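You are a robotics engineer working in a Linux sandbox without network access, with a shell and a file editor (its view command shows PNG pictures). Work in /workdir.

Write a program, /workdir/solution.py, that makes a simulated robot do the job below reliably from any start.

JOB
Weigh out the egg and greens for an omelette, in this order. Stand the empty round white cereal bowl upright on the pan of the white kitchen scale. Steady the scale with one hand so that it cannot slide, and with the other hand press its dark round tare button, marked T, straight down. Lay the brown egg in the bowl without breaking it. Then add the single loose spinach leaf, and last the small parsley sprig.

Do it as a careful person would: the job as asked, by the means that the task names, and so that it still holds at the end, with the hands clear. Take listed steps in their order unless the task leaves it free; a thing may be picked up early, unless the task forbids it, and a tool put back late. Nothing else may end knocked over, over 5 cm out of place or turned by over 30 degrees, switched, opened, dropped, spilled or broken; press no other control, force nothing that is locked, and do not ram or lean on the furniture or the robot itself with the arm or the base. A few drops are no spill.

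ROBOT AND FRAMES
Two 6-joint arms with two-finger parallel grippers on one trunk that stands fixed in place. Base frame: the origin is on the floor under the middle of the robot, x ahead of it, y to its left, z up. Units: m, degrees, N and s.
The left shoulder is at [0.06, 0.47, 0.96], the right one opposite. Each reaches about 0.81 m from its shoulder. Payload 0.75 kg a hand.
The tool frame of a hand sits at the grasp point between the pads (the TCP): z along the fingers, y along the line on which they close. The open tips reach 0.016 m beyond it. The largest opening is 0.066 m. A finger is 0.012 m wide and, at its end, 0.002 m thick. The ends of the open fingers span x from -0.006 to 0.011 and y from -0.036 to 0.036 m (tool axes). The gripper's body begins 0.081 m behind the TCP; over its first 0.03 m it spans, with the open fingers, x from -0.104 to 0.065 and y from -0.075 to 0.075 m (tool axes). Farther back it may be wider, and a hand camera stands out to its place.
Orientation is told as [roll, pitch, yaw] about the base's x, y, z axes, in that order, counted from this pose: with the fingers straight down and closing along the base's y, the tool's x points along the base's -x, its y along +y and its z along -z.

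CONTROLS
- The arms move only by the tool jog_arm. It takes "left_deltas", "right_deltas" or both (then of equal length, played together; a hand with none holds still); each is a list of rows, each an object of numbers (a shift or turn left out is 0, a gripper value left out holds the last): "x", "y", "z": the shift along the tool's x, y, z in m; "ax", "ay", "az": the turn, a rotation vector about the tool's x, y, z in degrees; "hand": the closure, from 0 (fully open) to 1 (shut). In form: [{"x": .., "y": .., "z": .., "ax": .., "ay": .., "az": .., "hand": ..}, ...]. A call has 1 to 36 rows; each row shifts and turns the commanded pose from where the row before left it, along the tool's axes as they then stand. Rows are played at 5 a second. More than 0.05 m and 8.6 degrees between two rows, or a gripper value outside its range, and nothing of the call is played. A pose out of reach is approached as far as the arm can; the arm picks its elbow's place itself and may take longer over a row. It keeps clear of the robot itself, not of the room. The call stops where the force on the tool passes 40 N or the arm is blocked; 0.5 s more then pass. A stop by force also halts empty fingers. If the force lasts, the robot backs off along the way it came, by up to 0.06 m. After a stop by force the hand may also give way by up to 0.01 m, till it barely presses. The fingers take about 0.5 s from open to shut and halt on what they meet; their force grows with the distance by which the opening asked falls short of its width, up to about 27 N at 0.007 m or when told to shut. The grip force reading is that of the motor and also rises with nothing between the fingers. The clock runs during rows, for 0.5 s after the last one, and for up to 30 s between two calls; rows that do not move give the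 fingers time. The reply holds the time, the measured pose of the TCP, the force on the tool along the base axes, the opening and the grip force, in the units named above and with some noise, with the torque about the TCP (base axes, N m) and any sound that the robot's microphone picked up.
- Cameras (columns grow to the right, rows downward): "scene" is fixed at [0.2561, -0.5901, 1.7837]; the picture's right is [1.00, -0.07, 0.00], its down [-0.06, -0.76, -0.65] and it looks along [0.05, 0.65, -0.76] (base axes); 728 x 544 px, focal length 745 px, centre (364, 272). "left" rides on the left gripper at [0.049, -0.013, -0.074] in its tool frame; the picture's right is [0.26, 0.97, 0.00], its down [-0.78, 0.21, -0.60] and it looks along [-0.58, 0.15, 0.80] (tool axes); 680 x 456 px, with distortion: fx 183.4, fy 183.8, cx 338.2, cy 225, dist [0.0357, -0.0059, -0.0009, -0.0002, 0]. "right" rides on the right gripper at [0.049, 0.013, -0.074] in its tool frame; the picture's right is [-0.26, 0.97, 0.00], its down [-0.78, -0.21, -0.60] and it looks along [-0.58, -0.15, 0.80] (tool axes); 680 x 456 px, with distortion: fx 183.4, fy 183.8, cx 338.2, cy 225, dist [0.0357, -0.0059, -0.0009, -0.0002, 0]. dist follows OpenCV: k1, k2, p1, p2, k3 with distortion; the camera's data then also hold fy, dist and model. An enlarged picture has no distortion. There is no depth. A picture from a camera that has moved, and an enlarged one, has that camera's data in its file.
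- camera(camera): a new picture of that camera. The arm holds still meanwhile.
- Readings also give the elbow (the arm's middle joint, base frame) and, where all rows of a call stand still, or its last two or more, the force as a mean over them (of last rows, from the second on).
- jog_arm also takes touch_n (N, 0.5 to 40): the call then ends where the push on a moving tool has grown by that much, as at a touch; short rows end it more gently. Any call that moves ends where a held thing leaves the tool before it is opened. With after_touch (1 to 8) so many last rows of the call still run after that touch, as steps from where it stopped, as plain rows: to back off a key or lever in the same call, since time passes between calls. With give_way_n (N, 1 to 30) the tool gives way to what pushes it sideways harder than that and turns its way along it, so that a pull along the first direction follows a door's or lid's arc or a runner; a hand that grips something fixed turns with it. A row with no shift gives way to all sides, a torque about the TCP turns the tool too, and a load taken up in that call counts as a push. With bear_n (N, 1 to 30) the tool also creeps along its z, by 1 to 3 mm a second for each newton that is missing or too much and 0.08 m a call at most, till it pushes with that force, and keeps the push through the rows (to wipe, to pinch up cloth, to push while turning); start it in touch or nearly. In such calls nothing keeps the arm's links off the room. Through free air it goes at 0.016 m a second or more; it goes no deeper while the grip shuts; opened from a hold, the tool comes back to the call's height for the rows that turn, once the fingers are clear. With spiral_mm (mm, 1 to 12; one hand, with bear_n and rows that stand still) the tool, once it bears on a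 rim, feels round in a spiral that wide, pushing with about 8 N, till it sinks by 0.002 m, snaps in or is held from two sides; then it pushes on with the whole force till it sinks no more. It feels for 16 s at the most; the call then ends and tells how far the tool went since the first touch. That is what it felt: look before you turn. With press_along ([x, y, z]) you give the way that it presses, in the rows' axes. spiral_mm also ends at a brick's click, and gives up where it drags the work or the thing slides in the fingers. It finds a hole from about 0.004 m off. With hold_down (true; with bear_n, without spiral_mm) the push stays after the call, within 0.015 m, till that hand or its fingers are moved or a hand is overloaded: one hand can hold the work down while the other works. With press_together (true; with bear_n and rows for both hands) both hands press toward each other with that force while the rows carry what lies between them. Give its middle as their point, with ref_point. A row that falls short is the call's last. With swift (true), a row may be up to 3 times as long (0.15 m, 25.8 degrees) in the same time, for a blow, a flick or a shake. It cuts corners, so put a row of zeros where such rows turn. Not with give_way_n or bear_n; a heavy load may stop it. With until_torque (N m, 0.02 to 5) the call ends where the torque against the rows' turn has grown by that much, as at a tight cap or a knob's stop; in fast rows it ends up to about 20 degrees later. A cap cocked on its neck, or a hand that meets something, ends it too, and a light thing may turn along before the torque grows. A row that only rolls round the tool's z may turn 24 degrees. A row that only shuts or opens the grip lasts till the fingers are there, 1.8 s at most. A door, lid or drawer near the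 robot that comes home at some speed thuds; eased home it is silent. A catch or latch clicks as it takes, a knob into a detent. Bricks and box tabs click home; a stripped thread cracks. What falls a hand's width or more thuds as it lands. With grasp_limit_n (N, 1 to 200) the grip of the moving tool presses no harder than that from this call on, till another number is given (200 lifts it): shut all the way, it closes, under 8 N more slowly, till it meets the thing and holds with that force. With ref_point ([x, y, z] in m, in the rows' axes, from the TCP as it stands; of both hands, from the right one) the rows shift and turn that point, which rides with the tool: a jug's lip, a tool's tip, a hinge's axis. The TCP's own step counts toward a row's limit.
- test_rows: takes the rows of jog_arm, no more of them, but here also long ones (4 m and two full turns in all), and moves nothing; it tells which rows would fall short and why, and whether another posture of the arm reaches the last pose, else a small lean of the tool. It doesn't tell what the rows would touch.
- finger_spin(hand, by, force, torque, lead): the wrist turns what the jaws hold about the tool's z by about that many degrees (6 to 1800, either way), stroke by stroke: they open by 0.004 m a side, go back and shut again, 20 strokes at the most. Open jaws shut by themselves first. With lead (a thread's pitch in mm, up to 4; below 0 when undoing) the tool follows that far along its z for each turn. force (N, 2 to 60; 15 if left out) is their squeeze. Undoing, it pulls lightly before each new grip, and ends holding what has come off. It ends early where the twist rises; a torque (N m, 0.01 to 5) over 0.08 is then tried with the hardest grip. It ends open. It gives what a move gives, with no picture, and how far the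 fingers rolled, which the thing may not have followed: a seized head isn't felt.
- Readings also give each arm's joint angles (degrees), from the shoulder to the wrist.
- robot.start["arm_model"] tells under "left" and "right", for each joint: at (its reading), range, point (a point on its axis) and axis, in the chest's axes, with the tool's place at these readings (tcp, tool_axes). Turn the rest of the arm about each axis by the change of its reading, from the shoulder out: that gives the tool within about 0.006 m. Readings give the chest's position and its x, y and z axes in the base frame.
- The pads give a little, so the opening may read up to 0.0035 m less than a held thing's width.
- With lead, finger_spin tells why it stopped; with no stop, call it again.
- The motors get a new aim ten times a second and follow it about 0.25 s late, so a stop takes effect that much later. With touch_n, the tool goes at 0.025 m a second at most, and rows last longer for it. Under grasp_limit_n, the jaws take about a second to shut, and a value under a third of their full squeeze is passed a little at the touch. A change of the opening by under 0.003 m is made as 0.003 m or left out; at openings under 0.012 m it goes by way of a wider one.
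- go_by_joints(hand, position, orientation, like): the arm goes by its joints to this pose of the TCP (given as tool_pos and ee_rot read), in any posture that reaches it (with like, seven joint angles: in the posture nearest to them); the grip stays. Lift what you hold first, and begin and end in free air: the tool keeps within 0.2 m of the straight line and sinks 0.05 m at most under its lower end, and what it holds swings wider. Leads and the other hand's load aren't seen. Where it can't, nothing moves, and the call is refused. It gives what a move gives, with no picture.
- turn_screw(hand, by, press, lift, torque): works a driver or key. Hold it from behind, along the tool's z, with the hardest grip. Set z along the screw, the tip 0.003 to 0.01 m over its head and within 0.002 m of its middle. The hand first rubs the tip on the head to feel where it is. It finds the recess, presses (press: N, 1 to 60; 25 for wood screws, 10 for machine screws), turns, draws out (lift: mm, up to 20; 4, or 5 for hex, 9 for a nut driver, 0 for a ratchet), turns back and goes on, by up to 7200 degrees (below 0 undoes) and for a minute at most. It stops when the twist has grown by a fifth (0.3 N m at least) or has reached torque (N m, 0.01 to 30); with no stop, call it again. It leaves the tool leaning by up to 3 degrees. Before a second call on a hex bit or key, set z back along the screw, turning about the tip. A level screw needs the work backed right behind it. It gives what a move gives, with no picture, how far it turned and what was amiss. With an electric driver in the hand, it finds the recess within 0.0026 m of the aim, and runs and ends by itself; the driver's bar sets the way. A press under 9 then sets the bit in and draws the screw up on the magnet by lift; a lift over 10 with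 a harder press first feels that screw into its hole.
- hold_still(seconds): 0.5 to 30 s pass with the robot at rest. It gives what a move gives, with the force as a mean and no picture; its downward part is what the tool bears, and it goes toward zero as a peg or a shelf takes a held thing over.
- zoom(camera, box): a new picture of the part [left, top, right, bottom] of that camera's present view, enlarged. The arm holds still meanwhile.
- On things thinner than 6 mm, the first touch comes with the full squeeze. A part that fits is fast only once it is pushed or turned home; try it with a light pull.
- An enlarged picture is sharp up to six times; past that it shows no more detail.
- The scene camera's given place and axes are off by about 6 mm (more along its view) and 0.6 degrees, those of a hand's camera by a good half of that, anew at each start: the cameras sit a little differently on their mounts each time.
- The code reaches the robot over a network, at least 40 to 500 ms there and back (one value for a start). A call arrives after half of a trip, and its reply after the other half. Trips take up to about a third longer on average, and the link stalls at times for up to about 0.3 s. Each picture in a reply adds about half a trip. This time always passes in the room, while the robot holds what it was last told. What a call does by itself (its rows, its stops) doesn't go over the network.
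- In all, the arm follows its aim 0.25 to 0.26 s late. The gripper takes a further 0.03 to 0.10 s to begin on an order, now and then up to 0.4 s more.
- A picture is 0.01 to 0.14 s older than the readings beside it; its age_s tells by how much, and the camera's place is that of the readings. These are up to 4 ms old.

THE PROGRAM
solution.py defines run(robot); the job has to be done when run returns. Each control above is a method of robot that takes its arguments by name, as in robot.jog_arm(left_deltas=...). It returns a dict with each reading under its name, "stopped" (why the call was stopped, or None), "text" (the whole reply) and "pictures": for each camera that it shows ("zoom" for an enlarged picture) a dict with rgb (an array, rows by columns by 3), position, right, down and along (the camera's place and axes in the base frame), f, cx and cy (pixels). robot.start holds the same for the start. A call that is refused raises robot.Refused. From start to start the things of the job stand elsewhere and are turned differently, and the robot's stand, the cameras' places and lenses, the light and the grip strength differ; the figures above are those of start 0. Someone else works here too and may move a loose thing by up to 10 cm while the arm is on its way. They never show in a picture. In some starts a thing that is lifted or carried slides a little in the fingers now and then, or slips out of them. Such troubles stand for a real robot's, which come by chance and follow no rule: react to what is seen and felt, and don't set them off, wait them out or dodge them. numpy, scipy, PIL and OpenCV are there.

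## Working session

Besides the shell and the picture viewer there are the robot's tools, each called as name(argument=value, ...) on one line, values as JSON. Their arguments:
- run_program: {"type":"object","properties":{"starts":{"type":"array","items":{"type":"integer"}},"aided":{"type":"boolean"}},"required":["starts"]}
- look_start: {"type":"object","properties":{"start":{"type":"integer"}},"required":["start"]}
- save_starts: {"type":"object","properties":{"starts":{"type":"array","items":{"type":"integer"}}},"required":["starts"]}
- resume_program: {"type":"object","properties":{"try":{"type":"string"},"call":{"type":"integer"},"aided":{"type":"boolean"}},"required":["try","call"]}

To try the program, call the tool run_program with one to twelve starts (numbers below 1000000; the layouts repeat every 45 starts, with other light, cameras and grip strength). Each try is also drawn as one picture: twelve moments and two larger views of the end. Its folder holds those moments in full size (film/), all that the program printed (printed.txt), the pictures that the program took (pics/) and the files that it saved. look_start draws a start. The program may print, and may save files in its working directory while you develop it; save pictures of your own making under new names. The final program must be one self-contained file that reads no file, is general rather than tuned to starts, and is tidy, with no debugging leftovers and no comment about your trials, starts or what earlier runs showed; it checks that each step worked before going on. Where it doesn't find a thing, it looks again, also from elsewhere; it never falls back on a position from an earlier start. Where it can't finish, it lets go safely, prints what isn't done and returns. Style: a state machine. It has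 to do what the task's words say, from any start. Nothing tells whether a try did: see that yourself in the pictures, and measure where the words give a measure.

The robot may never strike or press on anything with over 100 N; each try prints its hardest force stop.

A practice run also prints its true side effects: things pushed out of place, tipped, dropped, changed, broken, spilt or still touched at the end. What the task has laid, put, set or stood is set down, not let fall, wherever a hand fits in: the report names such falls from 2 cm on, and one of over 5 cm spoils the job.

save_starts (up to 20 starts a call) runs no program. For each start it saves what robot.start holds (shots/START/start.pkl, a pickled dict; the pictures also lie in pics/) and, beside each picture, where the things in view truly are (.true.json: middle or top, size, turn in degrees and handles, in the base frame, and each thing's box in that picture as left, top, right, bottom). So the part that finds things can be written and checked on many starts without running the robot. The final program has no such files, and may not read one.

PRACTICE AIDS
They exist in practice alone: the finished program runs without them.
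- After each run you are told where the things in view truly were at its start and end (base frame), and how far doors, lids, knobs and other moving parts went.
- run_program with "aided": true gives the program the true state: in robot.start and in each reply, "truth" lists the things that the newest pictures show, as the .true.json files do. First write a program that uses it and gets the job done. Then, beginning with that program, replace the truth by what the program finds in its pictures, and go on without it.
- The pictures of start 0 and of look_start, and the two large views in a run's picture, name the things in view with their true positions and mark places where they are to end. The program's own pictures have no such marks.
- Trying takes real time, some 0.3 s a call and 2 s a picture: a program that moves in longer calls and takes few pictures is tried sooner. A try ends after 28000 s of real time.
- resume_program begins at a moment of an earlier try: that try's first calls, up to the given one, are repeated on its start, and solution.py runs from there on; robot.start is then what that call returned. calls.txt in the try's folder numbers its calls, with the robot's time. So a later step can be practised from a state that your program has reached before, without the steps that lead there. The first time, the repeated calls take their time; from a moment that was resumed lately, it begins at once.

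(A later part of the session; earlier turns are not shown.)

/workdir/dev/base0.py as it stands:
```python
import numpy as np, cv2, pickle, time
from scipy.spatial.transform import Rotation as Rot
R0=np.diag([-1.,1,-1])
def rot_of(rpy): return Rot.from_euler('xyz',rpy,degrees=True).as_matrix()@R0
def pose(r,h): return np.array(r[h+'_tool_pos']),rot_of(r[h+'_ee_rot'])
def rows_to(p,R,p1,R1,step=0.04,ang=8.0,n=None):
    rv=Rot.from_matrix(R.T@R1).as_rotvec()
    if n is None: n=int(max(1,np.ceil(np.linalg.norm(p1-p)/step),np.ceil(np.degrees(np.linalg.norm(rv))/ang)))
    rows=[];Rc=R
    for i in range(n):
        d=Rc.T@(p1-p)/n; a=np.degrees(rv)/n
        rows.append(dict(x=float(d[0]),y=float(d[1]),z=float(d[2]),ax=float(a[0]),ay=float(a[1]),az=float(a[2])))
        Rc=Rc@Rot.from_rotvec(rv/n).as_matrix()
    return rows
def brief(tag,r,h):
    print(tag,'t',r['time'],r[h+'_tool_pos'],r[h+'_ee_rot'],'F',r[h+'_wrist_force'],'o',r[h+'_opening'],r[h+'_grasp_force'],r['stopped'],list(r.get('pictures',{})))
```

run_program(starts=[0], aided=true)

```text
start 0: the program ran to its end; ended at 28 s after 35 calls; force stops 0; side effects: none; picture: runs/004_start0/film.png
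truly, at the start (base frame, m): cereal bowl middle [0.43, 0.3, 0.934], turned -90.0 degrees; kitchen scale pan top [0.463, 0.106, 0.918], turned 87.0 degrees; kitchen scale middle [0.481, 0.105, 0.909], turned 87.0 degrees; kitchen scale tare button middle [0.57, 0.155, 0.919], slid to -0.0 (shut 0.0, open 0.002); egg middle [0.459, -0.195, 0.919], turned 72.0 degrees; spinach leaf middle [0.332, -0.091, 0.904], turned -164.0 degrees; parsley sprig middle [0.28, 0.333, 0.921], turned 66.0 degrees; top right island drawer middle [0.477, 0.12, 0.779], slid to 0.0 (shut 0.0, open 0.475)
truly, at the end (base frame, m): cereal bowl middle [0.43, 0.3, 0.934], turned -90.0 degrees; kitchen scale pan top [0.463, 0.106, 0.918], turned 87.0 degrees; kitchen scale middle [0.481, 0.105, 0.909], turned 87.0 degrees; kitchen scale tare button middle [0.57, 0.155, 0.919], slid to -0.0 (shut 0.0, open 0.002); egg middle [0.459, -0.195, 0.919], turned 72.0 degrees; spinach leaf middle [0.332, -0.091, 0.904], turned -164.0 degrees; parsley sprig middle [0.28, 0.333, 0.921], turned 66.0 degrees; top right island drawer middle [0.477, 0.12, 0.779], slid to 0.0 (shut 0.0, open 0.475); dial middle [0.82, 0.12, 0.948], turned to 0.0 degrees (shut 0.0, open 355.0); kitchen timer middle [0.82, 0.12, 0.917], turned -75.0 degrees
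truly, parts that move: kitchen scale tare button slides from 0 (shut) to 2 (open) mm: -0 at the start, -0 to -0 on the way, -0 at the end; top right island drawer slides from 0 (shut) to 475 (open) mm: 0 at the start, 0 to 0 on the way, 0 at the end; dial turns from 0 (shut) to 355 (open) degrees: 0 at the start, 0 to 0 on the way, 0 at the end; second right island drawer slides from 0 (shut) to 475 (open) mm: 0 at the start, 0 to 0 on the way, 0 at the end
 0.0 degrees; no clear posture reaches the last pose from here)', 'left hand would fall short': 'row 1, 2 (row 1: the arm is stretched; short by 0.301 m and 0.0 degrees; no clear posture reaches the last pose from here)', 'truth': [{'name': 'cereal bowl', 'centre': [0.43, 0.3, 0.934], 'size': [0.15, 0.148, 0.068], 'yaw': -90.0, 'tilt': 0, 'foot_top_z': [0.9, 0.968]}, {'name': 'kitchen scale pan', 'top': [0.463, 0.106, 0.918], 'size': [0.146, 0.14], 'yaw': 87.0}, {'name': 'kitchen scale', 'centre': [0.481, 0.105, 0.909], 'size': [0.17, 0.22, 0.018], 'yaw': 87.0, 'tilt': 0, 'foot_top_z': [0.9, 0.918]}, {'name': 'kitchen scale tare button', 'centre': [0.57, 0.155, 0.919], 'handles': [[0.57, 0.155, 0.921]], 'moves': 'slides', 'axis': [0.0, 0.0, -1.0], 'now': -0.0, 'shut_open': [0.0, 0.002]}, {'name': 'egg', 'centre': [0.459, -0.195, 0.919], 'size': [0.042, 0.042, 0.055], 'yaw': 72.0, 'tilt': 98, 'foot_top_z': [0.888, 0.95]}, {'name': 'spinach leaf', 'centre': [0.332, -0.091, 0.904], 'size': [0.063, 0.042, 0.008], 'yaw': -164.0, 'tilt': 10, 'foot_top_z': [0.894, 0.913]}, {'name': 'parsley sprig', 'centre': [0.28, 0.333, 0.921], 'size': [0.092, 0.075, 0.038], 'yaw': 66.0, 'tilt': 21, 'foot_top_z': [0.882, 0.959]}, {'name': 'top right island drawer', 'centre': [0.477, 0.12, 0.779], 'handles': [[0.232, 0.12, 0.797]], 'moves':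 'slides', 'axis': [-1.0, 0.0, 0.0], 'now': 0.0, 'shut_open': [0.0, 0.475]}, {'name': 'dial', 'centre': [0.82, 0.12, 0.948], 'moves': 'turns', 'axis': [0.0, 0.0, -1.0], 'pivot': [0.82, 0.12, 0.939], 'now': 0.0, 'shut_open': [0.0, 355.0]}, {'name': 'kitchen timer', 'centre': [0.82, 0.12, 0.917], 'size': [0.062, 0.062, 0.034], 'yaw': -75.0, 'tilt': 0, 'foot_top_z': [0.9, 0.934]}], 'pictures': {}}
time: 27.9
left_tool_pos: [0.4505, 0.1521, 1.0884]
left_ee_rot: [0.2, 1.3, -29.5]
left_wrist_force: [2.4, -0.5, -3.1]
left_mean force: [2.09, -0.86, -2.59]
left_ft_torque: [0.04, -0.08, 0.01]
left_opening: 0.0
left_grasp_force: 18.6
left_joint angles: [39.2, 42.5, 0.0, 18.2, 0.0, 120.7, 9.6]
left_elbow: [0.251, 0.3141, 1.1411]
right_tool_pos: [0.3003, -0.4702, 1.1581]
right_ee_rot: [-0.1, 0.5, -0.2]
right_wrist_force: [-0.2, 0.1, -0.4]
right_mean force: [-0.26, -0.14, -0.17]
right_ft_torque: [0.02, -0.03, 0.0]
right_opening: 0.0661
right_grasp_force: 0.1
right_joint angles: [0.0, -19.2, 0.0, 90.7, -0.1, 109.0, 0.2]
right_elbow: [0.0181, -0.4702, 1.2629]
chest position: [-0.0, -0.0, 0.9599]
chest axes: [[1.0, 0.0, 0.0], [0.0, 1.0, 0.0], [0.0, 0.0, 1.0]]
```

```bash
cd /workdir/runs/004_start0; ls . pics film; cut -c1-420 printed.txt | grep -v "^right_\|chest" | head -90; head -5 calls.txt
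```

```text
.:
calls.txt
film
film.png
pics
printed.txt
solution.py

film:
00_0s.png
01_5s.png
02_5s.png
03_11s.png
04_11s.png
05_16s.png
06_16s.png
07_22s.png
08_22s.png
09_28s.png
10_28s.png
11_28s.png

pics:
000_left.json
000_left.png
000_right.json
000_right.png
000_scene.json
000_scene.png
033_left.json
033_left.png
034_zoom.json
034_zoom.png
036_left.json
036_left.png
037_zoom.json
037_zoom.png
time: 1.9
left_tool_pos: [0.4468, 0.1552, 1.101]
left_ee_rot: [0.0, 0.3, -29.3]
left_wrist_force: [-14.0, 12.1, -10.3]
left_ft_torque: [-0.25, -0.18, 0.0]
left_opening: 0.0661
left_grasp_force: 0.0
left_joint angles: [39.1, 41.0, 0.0, 18.2, 0.1, 121.1, 9.8]
left_elbow: [0.2482, 0.317, 1.1468]
left hand out of reach, approached as far as the arm can: row 6 (row 6: the arm is stretched; short by 0.003 m and 0.0 degrees)
left joints allow a turn about the tool's z of: [180.0, -160.0]
{'stopped': None, 'time': 1.9, 'left_tool_pos': [0.4468, 0.1552, 1.101], 'left_ee_rot': [0.0, 0.3, -29.3], 'left_wrist_force': [-14.0, 12.1, -10.3], 'left_ft_torque': [-0.25, -0.18, 0.0], 'left_opening': 0.0661, 'left_grasp_force': 0.0, 'left_joint angles': [39.1, 41.0, 0.0, 18.2, 0.1, 121.1, 9.8], 'left_elbow': [0.2482, 0.317, 1.1468], 'left hand out of reach, approached as far as the arm can': 'row 6 (row 6: the ar
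a t 1.9 [0.4468, 0.1552, 1.101] [0.0, 0.3, -29.3] F [-14.0, 12.1, -10.3] o 0.0661 0.0 None []
zero t 2.8 [0.4471, 0.1552, 1.103] [0.0, -0.1, -29.3] F [-12.2, 10.3, -7.5] o 0.0661 0.0 None []
zero t 3.6 [0.4471, 0.1551, 1.1031] [0.0, -0.1, -29.3] F [-11.4, 9.4, -6.5] o 0.0661 0.0 None []
zero t 4.4 [0.4471, 0.1551, 1.1031] [0.0, -0.1, -29.3] F [-10.5, 8.9, -5.1] o 0.0661 0.0 None []
x+2 t 5.2 [0.4497, 0.1524, 1.0872] [0.3, 1.6, -29.4] F [17.6, -13.5, 7.5] o 0.0661 0.1 None []
x+2 t 6.0 [0.4487, 0.1532, 1.0846] [0.3, 1.8, -29.4] F [23.7, -18.4, 11.9] o 0.0661 0.0 None []
x+2 t 6.9 [0.447, 0.1539, 1.0846] [0.3, 1.8, -29.4] F [25.4, -20.2, 13.8] o 0.0661 0.1 None []
x+2 t 7.7 [0.4452, 0.1541, 1.0841] [0.3, 1.8, -29.6] F [26.8, -21.0, 14.6] o 0.0661 0.1 None []
x-2 t 8.5 [0.4435, 0.1556, 1.0965] [0.1, 0.5, -29.6] F [-17.3, 14.0, -14.1] o 0.0661 0.0 None []
x-2 t 9.3 [0.4443, 0.1548, 1.1012] [0.0, -0.1, -29.6] F [-20.3, 16.9, -14.7] o 0.0661 0.0 None []
x-2 t 10.1 [0.4454, 0.1539, 1.1021] [0.0, 0.0, -29.6] F [-16.5, 13.0, -11.2] o 0.0661 0.1 None []
x-2 t 10.9 [0.4467, 0.1527, 1.1014] [0.0, 0.0, -29.5] F [-12.1, 9.2, -7.1] o 0.0661 0.0 None []
z+2 t 11.8 [0.4469, 0.1525, 1.1006] [0.0, 0.0, -29.5] F [-0.7, 1.8, 2.6] o 0.0661 0.0 None []
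z+2 t 12.6 [0.4498, 0.1505, 1.0893] [0.2, 0.9, -29.6] F [11.6, -8.8, 7.4] o 0.0661 0.1 None []
z+2 t 13.4 [0.4511, 0.1491, 1.079] [0.3, 1.9, -29.6] F [22.1, -17.7, 10.5] o 0.0661 0.0 None []
z+2 t 14.4 [0.4507, 0.1493, 1.0765] [0.3, 1.8, -29.6] F [7.1, -6.6, -2.2] o 0.0661 0.1 None []
z-2 t 15.2 [0.4494, 0.1505, 1.0844] [0.2, 1.2, -29.6] F [-10.2, 7.7, -12.0] o 0.0661 0.1 None []
z-2 t 16.1 [0.4475, 0.1523, 1.0977] [0.0, -0.1, -29.5] F [-18.4, 15.2, -11.9] o 0.0661 0.2 None []
z-2 t 16.9 [0.4475, 0.1523, 1.0992] [0.0, -0.1, -29.5] F [-15.4, 12.3, -9.0] o 0.0661 0.0 None []
z-2 t 17.7 [0.4475, 0.1523, 1.0992] [0.0, -0.1, -29.5] F [-6.9, 6.1, -4.1] o 0.0661 0.1 None []
y+2 t 18.5 [0.4478, 0.1535, 1.0985] [0.0, 0.1, -29.5] F [-12.8, 10.7, -8.3] o 0.0661 0.1 None []
y+2 t 19.3 [0.4495, 0.1544, 1.0959] [0.1, 0.4, -29.5] F [4.5, -4.7, 3.1] o 0.0661 0.1 None []
y+2 t 20.1 [0.4502, 0.1566, 1.101] [0.0, 0.0, -29.5] F [-10.9, 8.8, -6.0] o 0.0661 0.2 None []
y+2 t 20.9 [0.4509, 0.1577, 1.1018] [0.0, -0.1, -29.6] F [-8.9, 6.0, -5.2] o 0.0661 0.1 None []
y-2 t 21.8 [0.4508, 0.1577, 1.1017] [0.0, -0.1, -29.6] F [0.4, -0.9, 2.7] o 0.0661 0.1 None []
y-2 t 22.6 [0.4506, 0.1572, 1.1014] [0.0, -0.1, -29.6] F [-8.9, 7.5, -3.0] o 0.0661 0.1 None []
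y-2 t 23.4 [0.4493, 0.1553, 1.1011] [0.0, -0.1, -29.6] F [-8.4, 7.7, -3.9] o 0.0661 0.2 None []
y-2 t 24.2 [0.4506, 0.1525, 1.0887] [0.3, 1.3, -29.6] F [12.9, -10.7, 6.1] o 0.0661 0.0 None []
taken
dict_keys(['stopped', 'text', 'taken', 'truth', 'pictures'])
2.31 times; it has an f, cx and cy of its own
{'position': array([0.4031, 0.1641, 1.1623]), 'right': array([0.255 , 0.9669, 0.0103]), 'down': array([ 0.7871, -0.2137,  0.5785]), 'along': array([ 0.5616, -0.1395, -0.8156]), 'f': 423.8, 'cx': 335.7, 'cy': 283.3, 'age_s': 0.038, 'rgb': (455, 680, 3)}
shut t 25.8 [0.4505, 0.1524, 1.0878] [0.3, 1.4, -29.5] F [0.6, -0.6, -3.2] o 0.0 18.5 None []
{'position': array([ 0.2561, -0.5901,  1.7837]), 'right': array([ 0.9973, -0.0729,  0.    ]), 'down': array([-0.0552, -0.7553, -0.653 ]), 'along': array([ 0.0476,  0.6513, -0.7573]), 'f': 3011.9, 'cx': -145.6, 'cy': 219.4, 'age_s': 0.027, 'rgb': (544, 728, 3)}
{'stopped': None, 'text': 'left hand would fall short: row 1, 2 (row 1: the arm is stretched; short by 0.301 m and 0.0 degrees; no clear posture reaches the last pose from here)', 'left hand would fall short': 'row 1, 2 (row 1: the arm is stretched; short by 0.301 m and 0.0 degrees; no clear posture reaches the last pose from here)', 'truth': [{'name': 'cereal bowl', 'centre': [0.43, 0.3, 0.934], 'size': [0.15, 0.148
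time: 27.9
left_tool_pos: [0.4505, 0.1521, 1.0884]
left_ee_rot: [0.2, 1.3, -29.5]
left_wrist_force: [2.4, -0.5, -3.1]
left_mean force: [2.09, -0.86, -2.59]
left_ft_torque: [0.04, -0.08, 0.01]
left_opening: 0.0
left_grasp_force: 18.6
left_joint angles: [39.2, 42.5, 0.0, 18.2, 0.0, 120.7, 9.6]
left_elbow: [0.251, 0.3141, 1.1411]
1 1.9 s jog_arm
2 2.8 s jog_arm
3 3.6 s jog_arm
4 4.4 s jog_arm
5 5.2 s jog_arm
```

```bash
cd /workdir/runs/004_start0/pics; python3 -c "
import cv2,numpy as np
a=[cv2.imread(f) for f in ['033_left.png','034_zoom.png','036_left.png','037_zoom.png']]
M=np.zeros((1000,1410,3),np.uint8)
M[:456,:680]=a[0];M[:455,680:1360]=a[1];M[456:912,:680]=a[2];M[456:,680:1408]=a[3]
cv2.imwrite('/workdir/pics/t.png',M)"; cat 033_left.json 034_zoom.json
```

```text
{"position": [0.4031, 0.1641, 1.1625], "right": [0.255, 0.9669, 0.0101], "down": [0.787, -0.2135, 0.5788], "along": [0.5618, -0.1396, -0.8154], "f": 183.4, "cx": 338.2, "cy": 225.0, "fy": 183.8, "dist": [0.0357, -0.0059, -0.0009, -0.0002, 0], "model": "radial", "age_s": 0.025}{"position": [0.4031, 0.1641, 1.1623], "right": [0.255, 0.9669, 0.0103], "down": [0.7871, -0.2137, 0.5785], "along": [0.5616, -0.1395, -0.8156], "f": 423.8, "cx": 335.7, "cy": 283.3, "age_s": 0.038}
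```

View /workdir/pics/t.png

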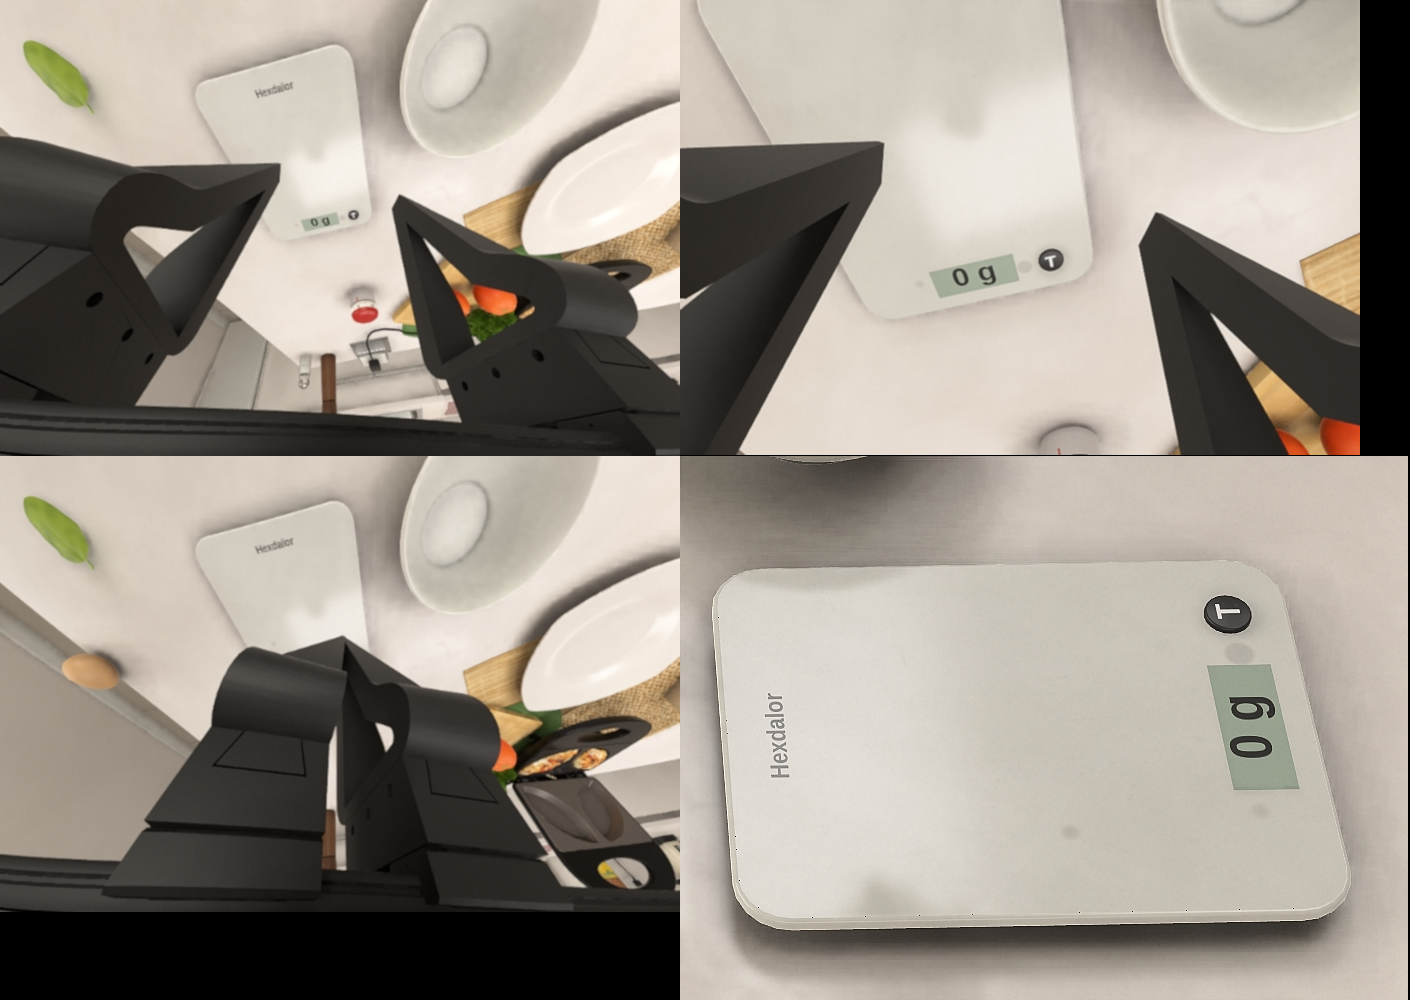

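```bash
cd /workdir; cat > dev/kin.py <<'E'
SHOULDER={'left':np.array([0.06,0.47,0.96]),'right':np.array([0.06,-0.47,0.96])}
UPPER=np.hypot(0.3,0.06); FORE=0.3; HAND=0.2
def stretch(h,p,R):
    return np.linalg.norm(p-HAND*R[:,2]-SHOULDER[h])
def tool_rot(h,p,tilt,spin):
    """fingers leaning away from the shoulder by tilt; spin about z counted from the radial heading"""
    d=p-SHOULDER[h]; az=np.degrees(np.arctan2(d[1],d[0]))
    return Rot.from_euler('ZYZ',[az,-tilt,spin],degrees=True).as_matrix()@R0
E
cat > dev/t1.py <<'E'
exec(open('dev/base0.py').read()); exec(open('dev/kin.py').read())
import json
d=pickle.load(open('shots/0/start.pkl','rb'))
m=d['arm_model']['right']; P=np.array(m['point'])
print(np.linalg.norm(P[3]-P[1]),np.linalg.norm(P[5]-P[3]),np.linalg.norm(np.array(m['tcp'])-P[5]))
for s in range(45):
    T={t['name']:t for t in json.load(open(f'shots/{s}/pics/000_scene.true.json'))['things']}
    def f(n):
        c=np.array(T[n].get('centre',T[n].get('top')))
        return '%s %.2f/%.2f'%(n.split()[-1],np.linalg.norm((c-SHOULDER['left'])[:2]),np.linalg.norm((c-SHOULDER['right'])[:2]))
    dd=pickle.load(open(f'shots/{s}/start.pkl','rb'))
    print(s,'  '.join(f(n) for n in ['cereal bowl','kitchen scale pan','kitchen scale tare button','egg','spinach leaf','parsley sprig']), np.round(dd['left_tool_pos'],2), np.round(dd['right_tool_pos'],2))
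E
python3 dev/t1.py
cat > dev/t2.py <<'E'
import cv2,json,numpy as np
im=cv2.imread('runs/004_start0/pics/037_zoom.png');c=json.load(open('runs/004_start0/pics/037_zoom.json'))
A=np.array([c['right'],c['down'],c['along']]);C=np.array(c['position'])
res=0.00025
u=np.arange(-0.14,0.14,res);v=np.arange(-0.11,0.11,res)
U,V=np.meshgrid(u,-v);a=np.radians(-3)
X=np.stack([0.481+U*np.cos(a)-V*np.sin(a),0.105+U*np.sin(a)+V*np.cos(a),0*U+0.918],-1)
q=(X-C)@A.T
out=cv2.remap(im,(c['f']*q[...,0]/q[...,2]+c['cx']).astype('f4'),(c['f']*q[...,1]/q[...,2]+c['cy']).astype('f4'),cv2.INTER_CUBIC)
cv2.imwrite('pics/t.png',out)
E
python3 dev/t2.py
```

```text
0.30586706262688695 0.29997378218771054 0.19970445663529898
0 bowl 0.41/0.85  pan 0.54/0.70  button 0.60/0.81  egg 0.78/0.48  leaf 0.62/0.47  sprig 0.26/0.83 [0.31 0.28 1.16] [ 0.3  -0.47  1.16]
1 bowl 0.43/0.80  pan 0.63/0.64  button 0.54/0.60  egg 0.73/0.50  leaf 0.74/0.33  sprig 0.40/0.64 [0.29 0.2  1.16] [ 0.28 -0.07  1.15]
2 bowl 0.41/0.83  pan 0.63/0.61  button 0.62/0.51  egg 0.67/0.49  leaf 0.76/0.28  sprig 0.47/0.56 [0.3  0.19 1.15] [ 0.3  -0.47  1.16]
3 bowl 0.36/0.80  pan 0.61/0.63  button 0.73/0.60  egg 0.83/0.52  leaf 0.64/0.38  sprig 0.47/0.58 [0.26 0.12 1.15] [ 0.3  -0.47  1.16]
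4 bowl 0.46/0.77  pan 0.61/0.62  button 0.60/0.51  egg 0.72/0.50  leaf 0.69/0.37  sprig 0.33/0.71 [0.3  0.19 1.16] [ 0.28 -0.08  1.15]
5 bowl 0.50/0.72  pan 0.67/0.57  button 0.66/0.46  egg 0.82/0.42  leaf 0.77/0.34  sprig 0.42/0.63 [0.27 0.1  1.15] [ 0.26 -0.12  1.15]
6 bowl 0.38/0.89  pan 0.54/0.69  button 0.58/0.80  egg 0.63/0.56  leaf 0.62/0.42  sprig 0.27/0.81 [0.29 0.35 1.16] [ 0.3  -0.47  1.16]
7 bowl 0.31/0.90  pan 0.58/0.60  button 0.62/0.71  egg 0.70/0.50  leaf 0.65/0.38  sprig 0.43/0.75 [0.28 0.22 1.16] [ 0.3  -0.47  1.16]
8 bowl 0.34/0.75  pan 0.67/0.58  button 0.66/0.47  egg 0.86/0.54  leaf 0.82/0.29  sprig 0.54/0.50 [0.26 0.13 1.15] [ 0.27 -0.09  1.15]
9 bowl 0.40/0.80  pan 0.70/0.61  button 0.68/0.50  egg 0.83/0.46  leaf 0.81/0.49  sprig 0.48/0.60 [0.26 0.13 1.16] [ 0.26 -0.13  1.15]
10 bowl 0.49/0.72  pan 0.67/0.58  button 0.66/0.47  egg 0.82/0.27  leaf 0.60/0.44  sprig 0.38/0.67 [0.27 0.11 1.15] [ 0.27 -0.11  1.15]
11 bowl 0.50/0.79  pan 0.65/0.61  button 0.68/0.72  egg 0.77/0.56  leaf 0.69/0.39  sprig 0.35/0.78 [0.27 0.12 1.15] [ 0.28 -0.08  1.16]
12 bowl 0.39/0.88  pan 0.65/0.74  button 0.61/0.63  egg 0.76/0.55  leaf 0.70/0.43  sprig 0.48/0.65 [0.3  0.19 1.16] [ 0.3  -0.47  1.16]
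13 bowl 0.47/0.78  pan 0.66/0.59  button 0.55/0.64  egg 0.71/0.36  leaf 0.60/0.47  sprig 0.32/0.77 [0.26 0.14 1.15] [ 0.28 -0.07  1.15]
14 bowl 0.34/0.83  pan 0.62/0.63  button 0.60/0.52  egg 0.73/0.45  leaf 0.72/0.49  sprig 0.41/0.65 [0.28 0.21 1.16] [ 0.3  -0.47  1.16]
15 bowl 0.53/0.74  pan 0.73/0.62  button 0.68/0.51  egg 0.85/0.50  leaf 0.68/0.40  sprig 0.45/0.64 [0.26 0.13 1.15] [ 0.27 -0.1   1.15]
16 bowl 0.45/0.88  pan 0.60/0.69  button 0.52/0.77  egg 0.80/0.57  leaf 0.73/0.38  sprig 0.39/0.69 [0.29 0.2  1.18] [ 0.3  -0.47  1.16]
17 bowl 0.47/0.83  pan 0.54/0.63  button 0.54/0.52  egg 0.76/0.58  leaf 0.67/0.51  sprig 0.33/0.77 [0.28 0.22 1.15] [ 0.3  -0.47  1.16]
18 bowl 0.37/0.88  pan 0.60/0.69  button 0.48/0.72  egg 0.80/0.37  leaf 0.69/0.37  sprig 0.47/0.56 [0.29 0.21 1.19] [ 0.3  -0.47  1.16]
19 bowl 0.40/0.74  pan 0.71/0.54  button 0.70/0.43  egg 0.78/0.42  leaf 0.69/0.35  sprig 0.54/0.49 [0.27 0.11 1.15] [ 0.27 -0.11  1.15]
20 bowl 0.52/0.68  pan 0.73/0.53  button 0.75/0.65  egg 0.87/0.35  leaf 0.79/0.26  sprig 0.51/0.53 [0.28 0.08 1.15] [ 0.28 -0.21  1.16]
21 bowl 0.46/0.74  pan 0.63/0.61  button 0.62/0.51  egg 0.78/0.49  leaf 0.77/0.39  sprig 0.38/0.66 [0.27 0.11 1.15] [ 0.26 -0.12  1.15]
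22 bowl 0.38/0.83  pan 0.68/0.62  button 0.68/0.51  egg 0.77/0.45  leaf 0.63/0.43  sprig 0.51/0.53 [0.26 0.14 1.15] [ 0.27 -0.11  1.15]
23 bowl 0.44/0.77  pan 0.67/0.53  button 0.72/0.64  egg 0.83/0.40  leaf 0.68/0.35  sprig 0.36/0.69 [0.26 0.12 1.15] [ 0.27 -0.1   1.15]
24 bowl 0.43/0.80  pan 0.59/0.65  button 0.57/0.55  egg 0.69/0.48  leaf 0.69/0.36  sprig 0.31/0.74 [0.31 0.18 1.15] [ 0.28 -0.07  1.15]
25 bowl 0.46/0.83  pan 0.71/0.61  button 0.60/0.64  egg 0.89/0.45  leaf 0.72/0.39  sprig 0.39/0.70 [0.26 0.12 1.15] [ 0.3  -0.47  1.16]
26 bowl 0.40/0.81  pan 0.71/0.64  button 0.82/0.63  egg 0.91/0.46  leaf 0.73/0.36  sprig 0.50/0.60 [0.27 0.12 1.15] [ 0.27 -0.1   1.15]
27 bowl 0.47/0.83  pan 0.63/0.69  button 0.60/0.58  egg 0.74/0.45  leaf 0.64/0.46  sprig 0.34/0.75 [0.3  0.18 1.15] [ 0.28 -0.08  1.15]
28 bowl 0.49/0.72  pan 0.67/0.58  button 0.66/0.47  egg 0.88/0.47  leaf 0.75/0.40  sprig 0.42/0.62 [0.26 0.12 1.15] [ 0.25 -0.14  1.16]
29 bowl 0.49/0.72  pan 0.66/0.60  button 0.77/0.55  egg 0.85/0.44  leaf 0.62/0.43  sprig 0.35/0.71 [0.26 0.14 1.16] [ 0.26 -0.12  1.16]
30 bowl 0.48/0.71  pan 0.69/0.58  button 0.69/0.69  egg 0.83/0.34  leaf 0.78/0.29  sprig 0.44/0.57 [0.27 0.11 1.15] [ 0.26 -0.12  1.16]
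31 bowl 0.53/0.80  pan 0.78/0.62  button 0.81/0.74  egg 0.79/0.39  leaf 0.95/0.46  sprig 0.58/0.55 [0.3  0.47 1.16] [ 0.27 -0.12  1.15]
32 bowl 0.41/0.69  pan 0.74/0.54  button 0.62/0.56  egg 0.79/0.40  leaf 0.79/0.29  sprig 0.56/0.47 [0.3  0.47 1.16] [ 0.3  -0.19  1.15]
33 bowl 0.39/0.93  pan 0.63/0.68  button 0.66/0.79  egg 0.77/0.49  leaf 0.74/0.37  sprig 0.38/0.70 [0.27 0.23 1.16] [ 0.3  -0.47  1.16]
34 bowl 0.41/0.87  pan 0.61/0.67  button 0.64/0.79  egg 0.86/0.54  leaf 0.69/0.40  sprig 0.40/0.70 [0.29 0.21 1.15] [ 0.28 -0.07  1.15]
35 bowl 0.46/0.77  pan 0.57/0.52  button 0.58/0.63  egg 0.86/0.49  leaf 0.74/0.42  sprig 0.36/0.69 [0.3  0.18 1.15] [ 0.27 -0.11  1.15]
36 bowl 0.52/0.78  pan 0.81/0.64  button 0.77/0.53  egg 0.89/0.57  leaf 0.89/0.42  sprig 0.58/0.55 [0.28 0.08 1.15] [ 0.26 -0.12  1.15]
37 bowl 0.42/0.81  pan 0.66/0.60  button 0.65/0.48  egg 0.80/0.48  leaf 0.66/0.37  sprig 0.29/0.77 [0.26 0.14 1.18] [ 0.3  -0.47  1.16]
38 bowl 0.51/0.77  pan 0.66/0.49  button 0.54/0.54  egg 0.89/0.47  leaf 0.84/0.35  sprig 0.46/0.64 [0.28 0.08 1.15] [ 0.31 -0.18  1.15]
39 bowl 0.47/0.83  pan 0.70/0.66  button 0.67/0.54  egg 0.75/0.51  leaf 0.64/0.47  sprig 0.34/0.78 [0.31 0.17 1.15] [ 0.27 -0.1   1.15]
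40 bowl 0.46/0.77  pan 0.65/0.58  button 0.53/0.64  egg 0.75/0.48  leaf 0.71/0.37  sprig 0.42/0.61 [0.3  0.19 1.15] [ 0.27 -0.1   1.15]
41 bowl 0.31/0.81  pan 0.61/0.63  button 0.67/0.73  egg 0.82/0.54  leaf 0.68/0.36  sprig 0.48/0.55 [0.3  0.18 1.15] [ 0.3  -0.47  1.16]
42 bowl 0.43/0.81  pan 0.60/0.70  button 0.58/0.59  egg 0.82/0.53  leaf 0.70/0.39  sprig 0.32/0.74 [0.3  0.18 1.15] [ 0.28 -0.07  1.15]
43 bowl 0.46/0.82  pan 0.70/0.61  button 0.68/0.50  egg 0.93/0.52  leaf 0.78/0.33  sprig 0.51/0.65 [0.28 0.09 1.15] [ 0.28 -0.09  1.15]
44 bowl 0.47/0.83  pan 0.63/0.63  button 0.64/0.75  egg 0.80/0.52  leaf 0.66/0.42  sprig 0.37/0.74 [0.29 0.2  1.15] [ 0.3  -0.47  1.16]
```

View /workdir/pics/t.png

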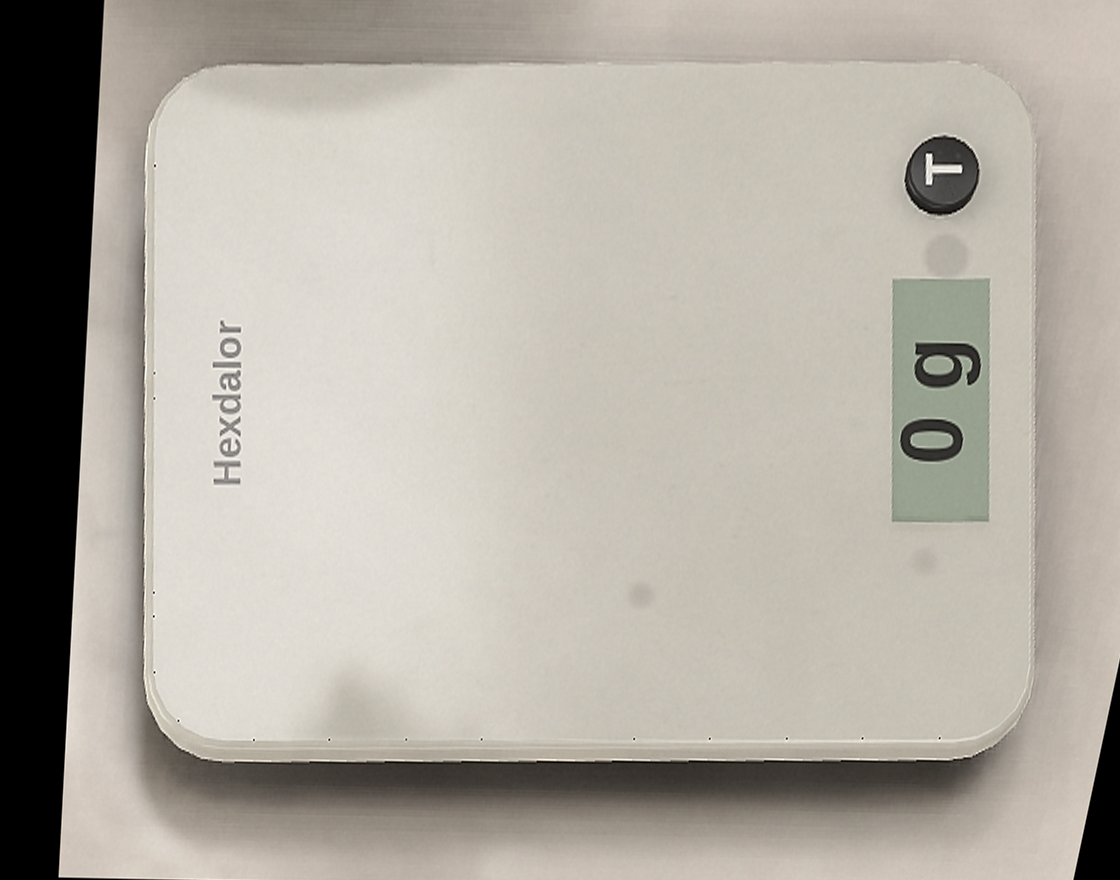

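```bash
cd /workdir; cat dev/base0.py dev/kin.py > solution.py; cat >> solution.py <<'E'
def run(robot):
    r=robot.start
    T={t['name']:t for t in r['truth']}
    sc=np.array(T['kitchen scale']['centre'])
    cmd={h:pose(r,h) for h in('left','right')}
    log=[]
    def go(h,p,R,hold=1):
        rows=rows_to(*cmd[h],p,R,step=0.035)+[{}]*hold
        r=robot.jog_arm(**{h+'_deltas':rows}); cmd[h]=(p,R)
        pm,Rm=pose(r,h)
        print(h,'err mm',np.round((pm-p)*1000,1),'rot',np.round(np.degrees(Rot.from_matrix(Rm@R.T).as_rotvec()),1),'F',r[h+'_wrist_force'],'L %.3f'%stretch(h,p,R),r[h+'_joint angles'],r['stopped'],[k for k in r if 'reach' in k])
        return r
    def park(h):
        p=np.array([0.28,0.45 if h=='left' else -0.45,1.13]); go(h,p,tool_rot(h,p,0,0))
    park('left');park('right')
    for h in('left','right'):
        u=(sc-SHOULDER[h]);u[2]=0;D=np.linalg.norm(u);u/=D;w=np.array([-u[1],u[0],0])
        for (dist,side,z,tilt,spin) in [(0.48,0,1.08,0,0),(0.48,0,1.08,0,40),(0.48,0,1.08,0,-40),(0.48,0,1.08,0,0),(0.52,0,1.03,0,0),(0.42,0,1.08,0,0),(0.54,0,1.08,20,0),(0.6,0,1.04,30,0),(0.54,0.08,1.04,10,0),(0.54,-0.08,1.04,10,0),(0.54,0,1.04,10,70),(0.54,0,1.04,10,-70),(0.52,0,1.02,0,0)]:
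            p=SHOULDER[h]+u*dist+w*side;p[2]=z
            r=go(h,p,tool_rot(h,p,tilt,spin))
            pic=robot.camera(camera=h)['pictures'][h]
            log.append((h,{k:v for k,v in r.items() if k!='pictures'},pic))
        if h=='right':
            for ax in range(3):
                for s in (1,1,1,-1,-1,-1):
                    p,R=cmd[h]; d=[u,w,np.array([0,0,1.])][ax]
                    go(h,p+d*0.003*s,R,0)
        p,R=cmd[h];go(h,p-0.08*u+[0,0,0.08],R);park(h)
    pickle.dump((robot.start['truth'],log),open('log.pkl','wb'))
E
```

```text
(no output)
```

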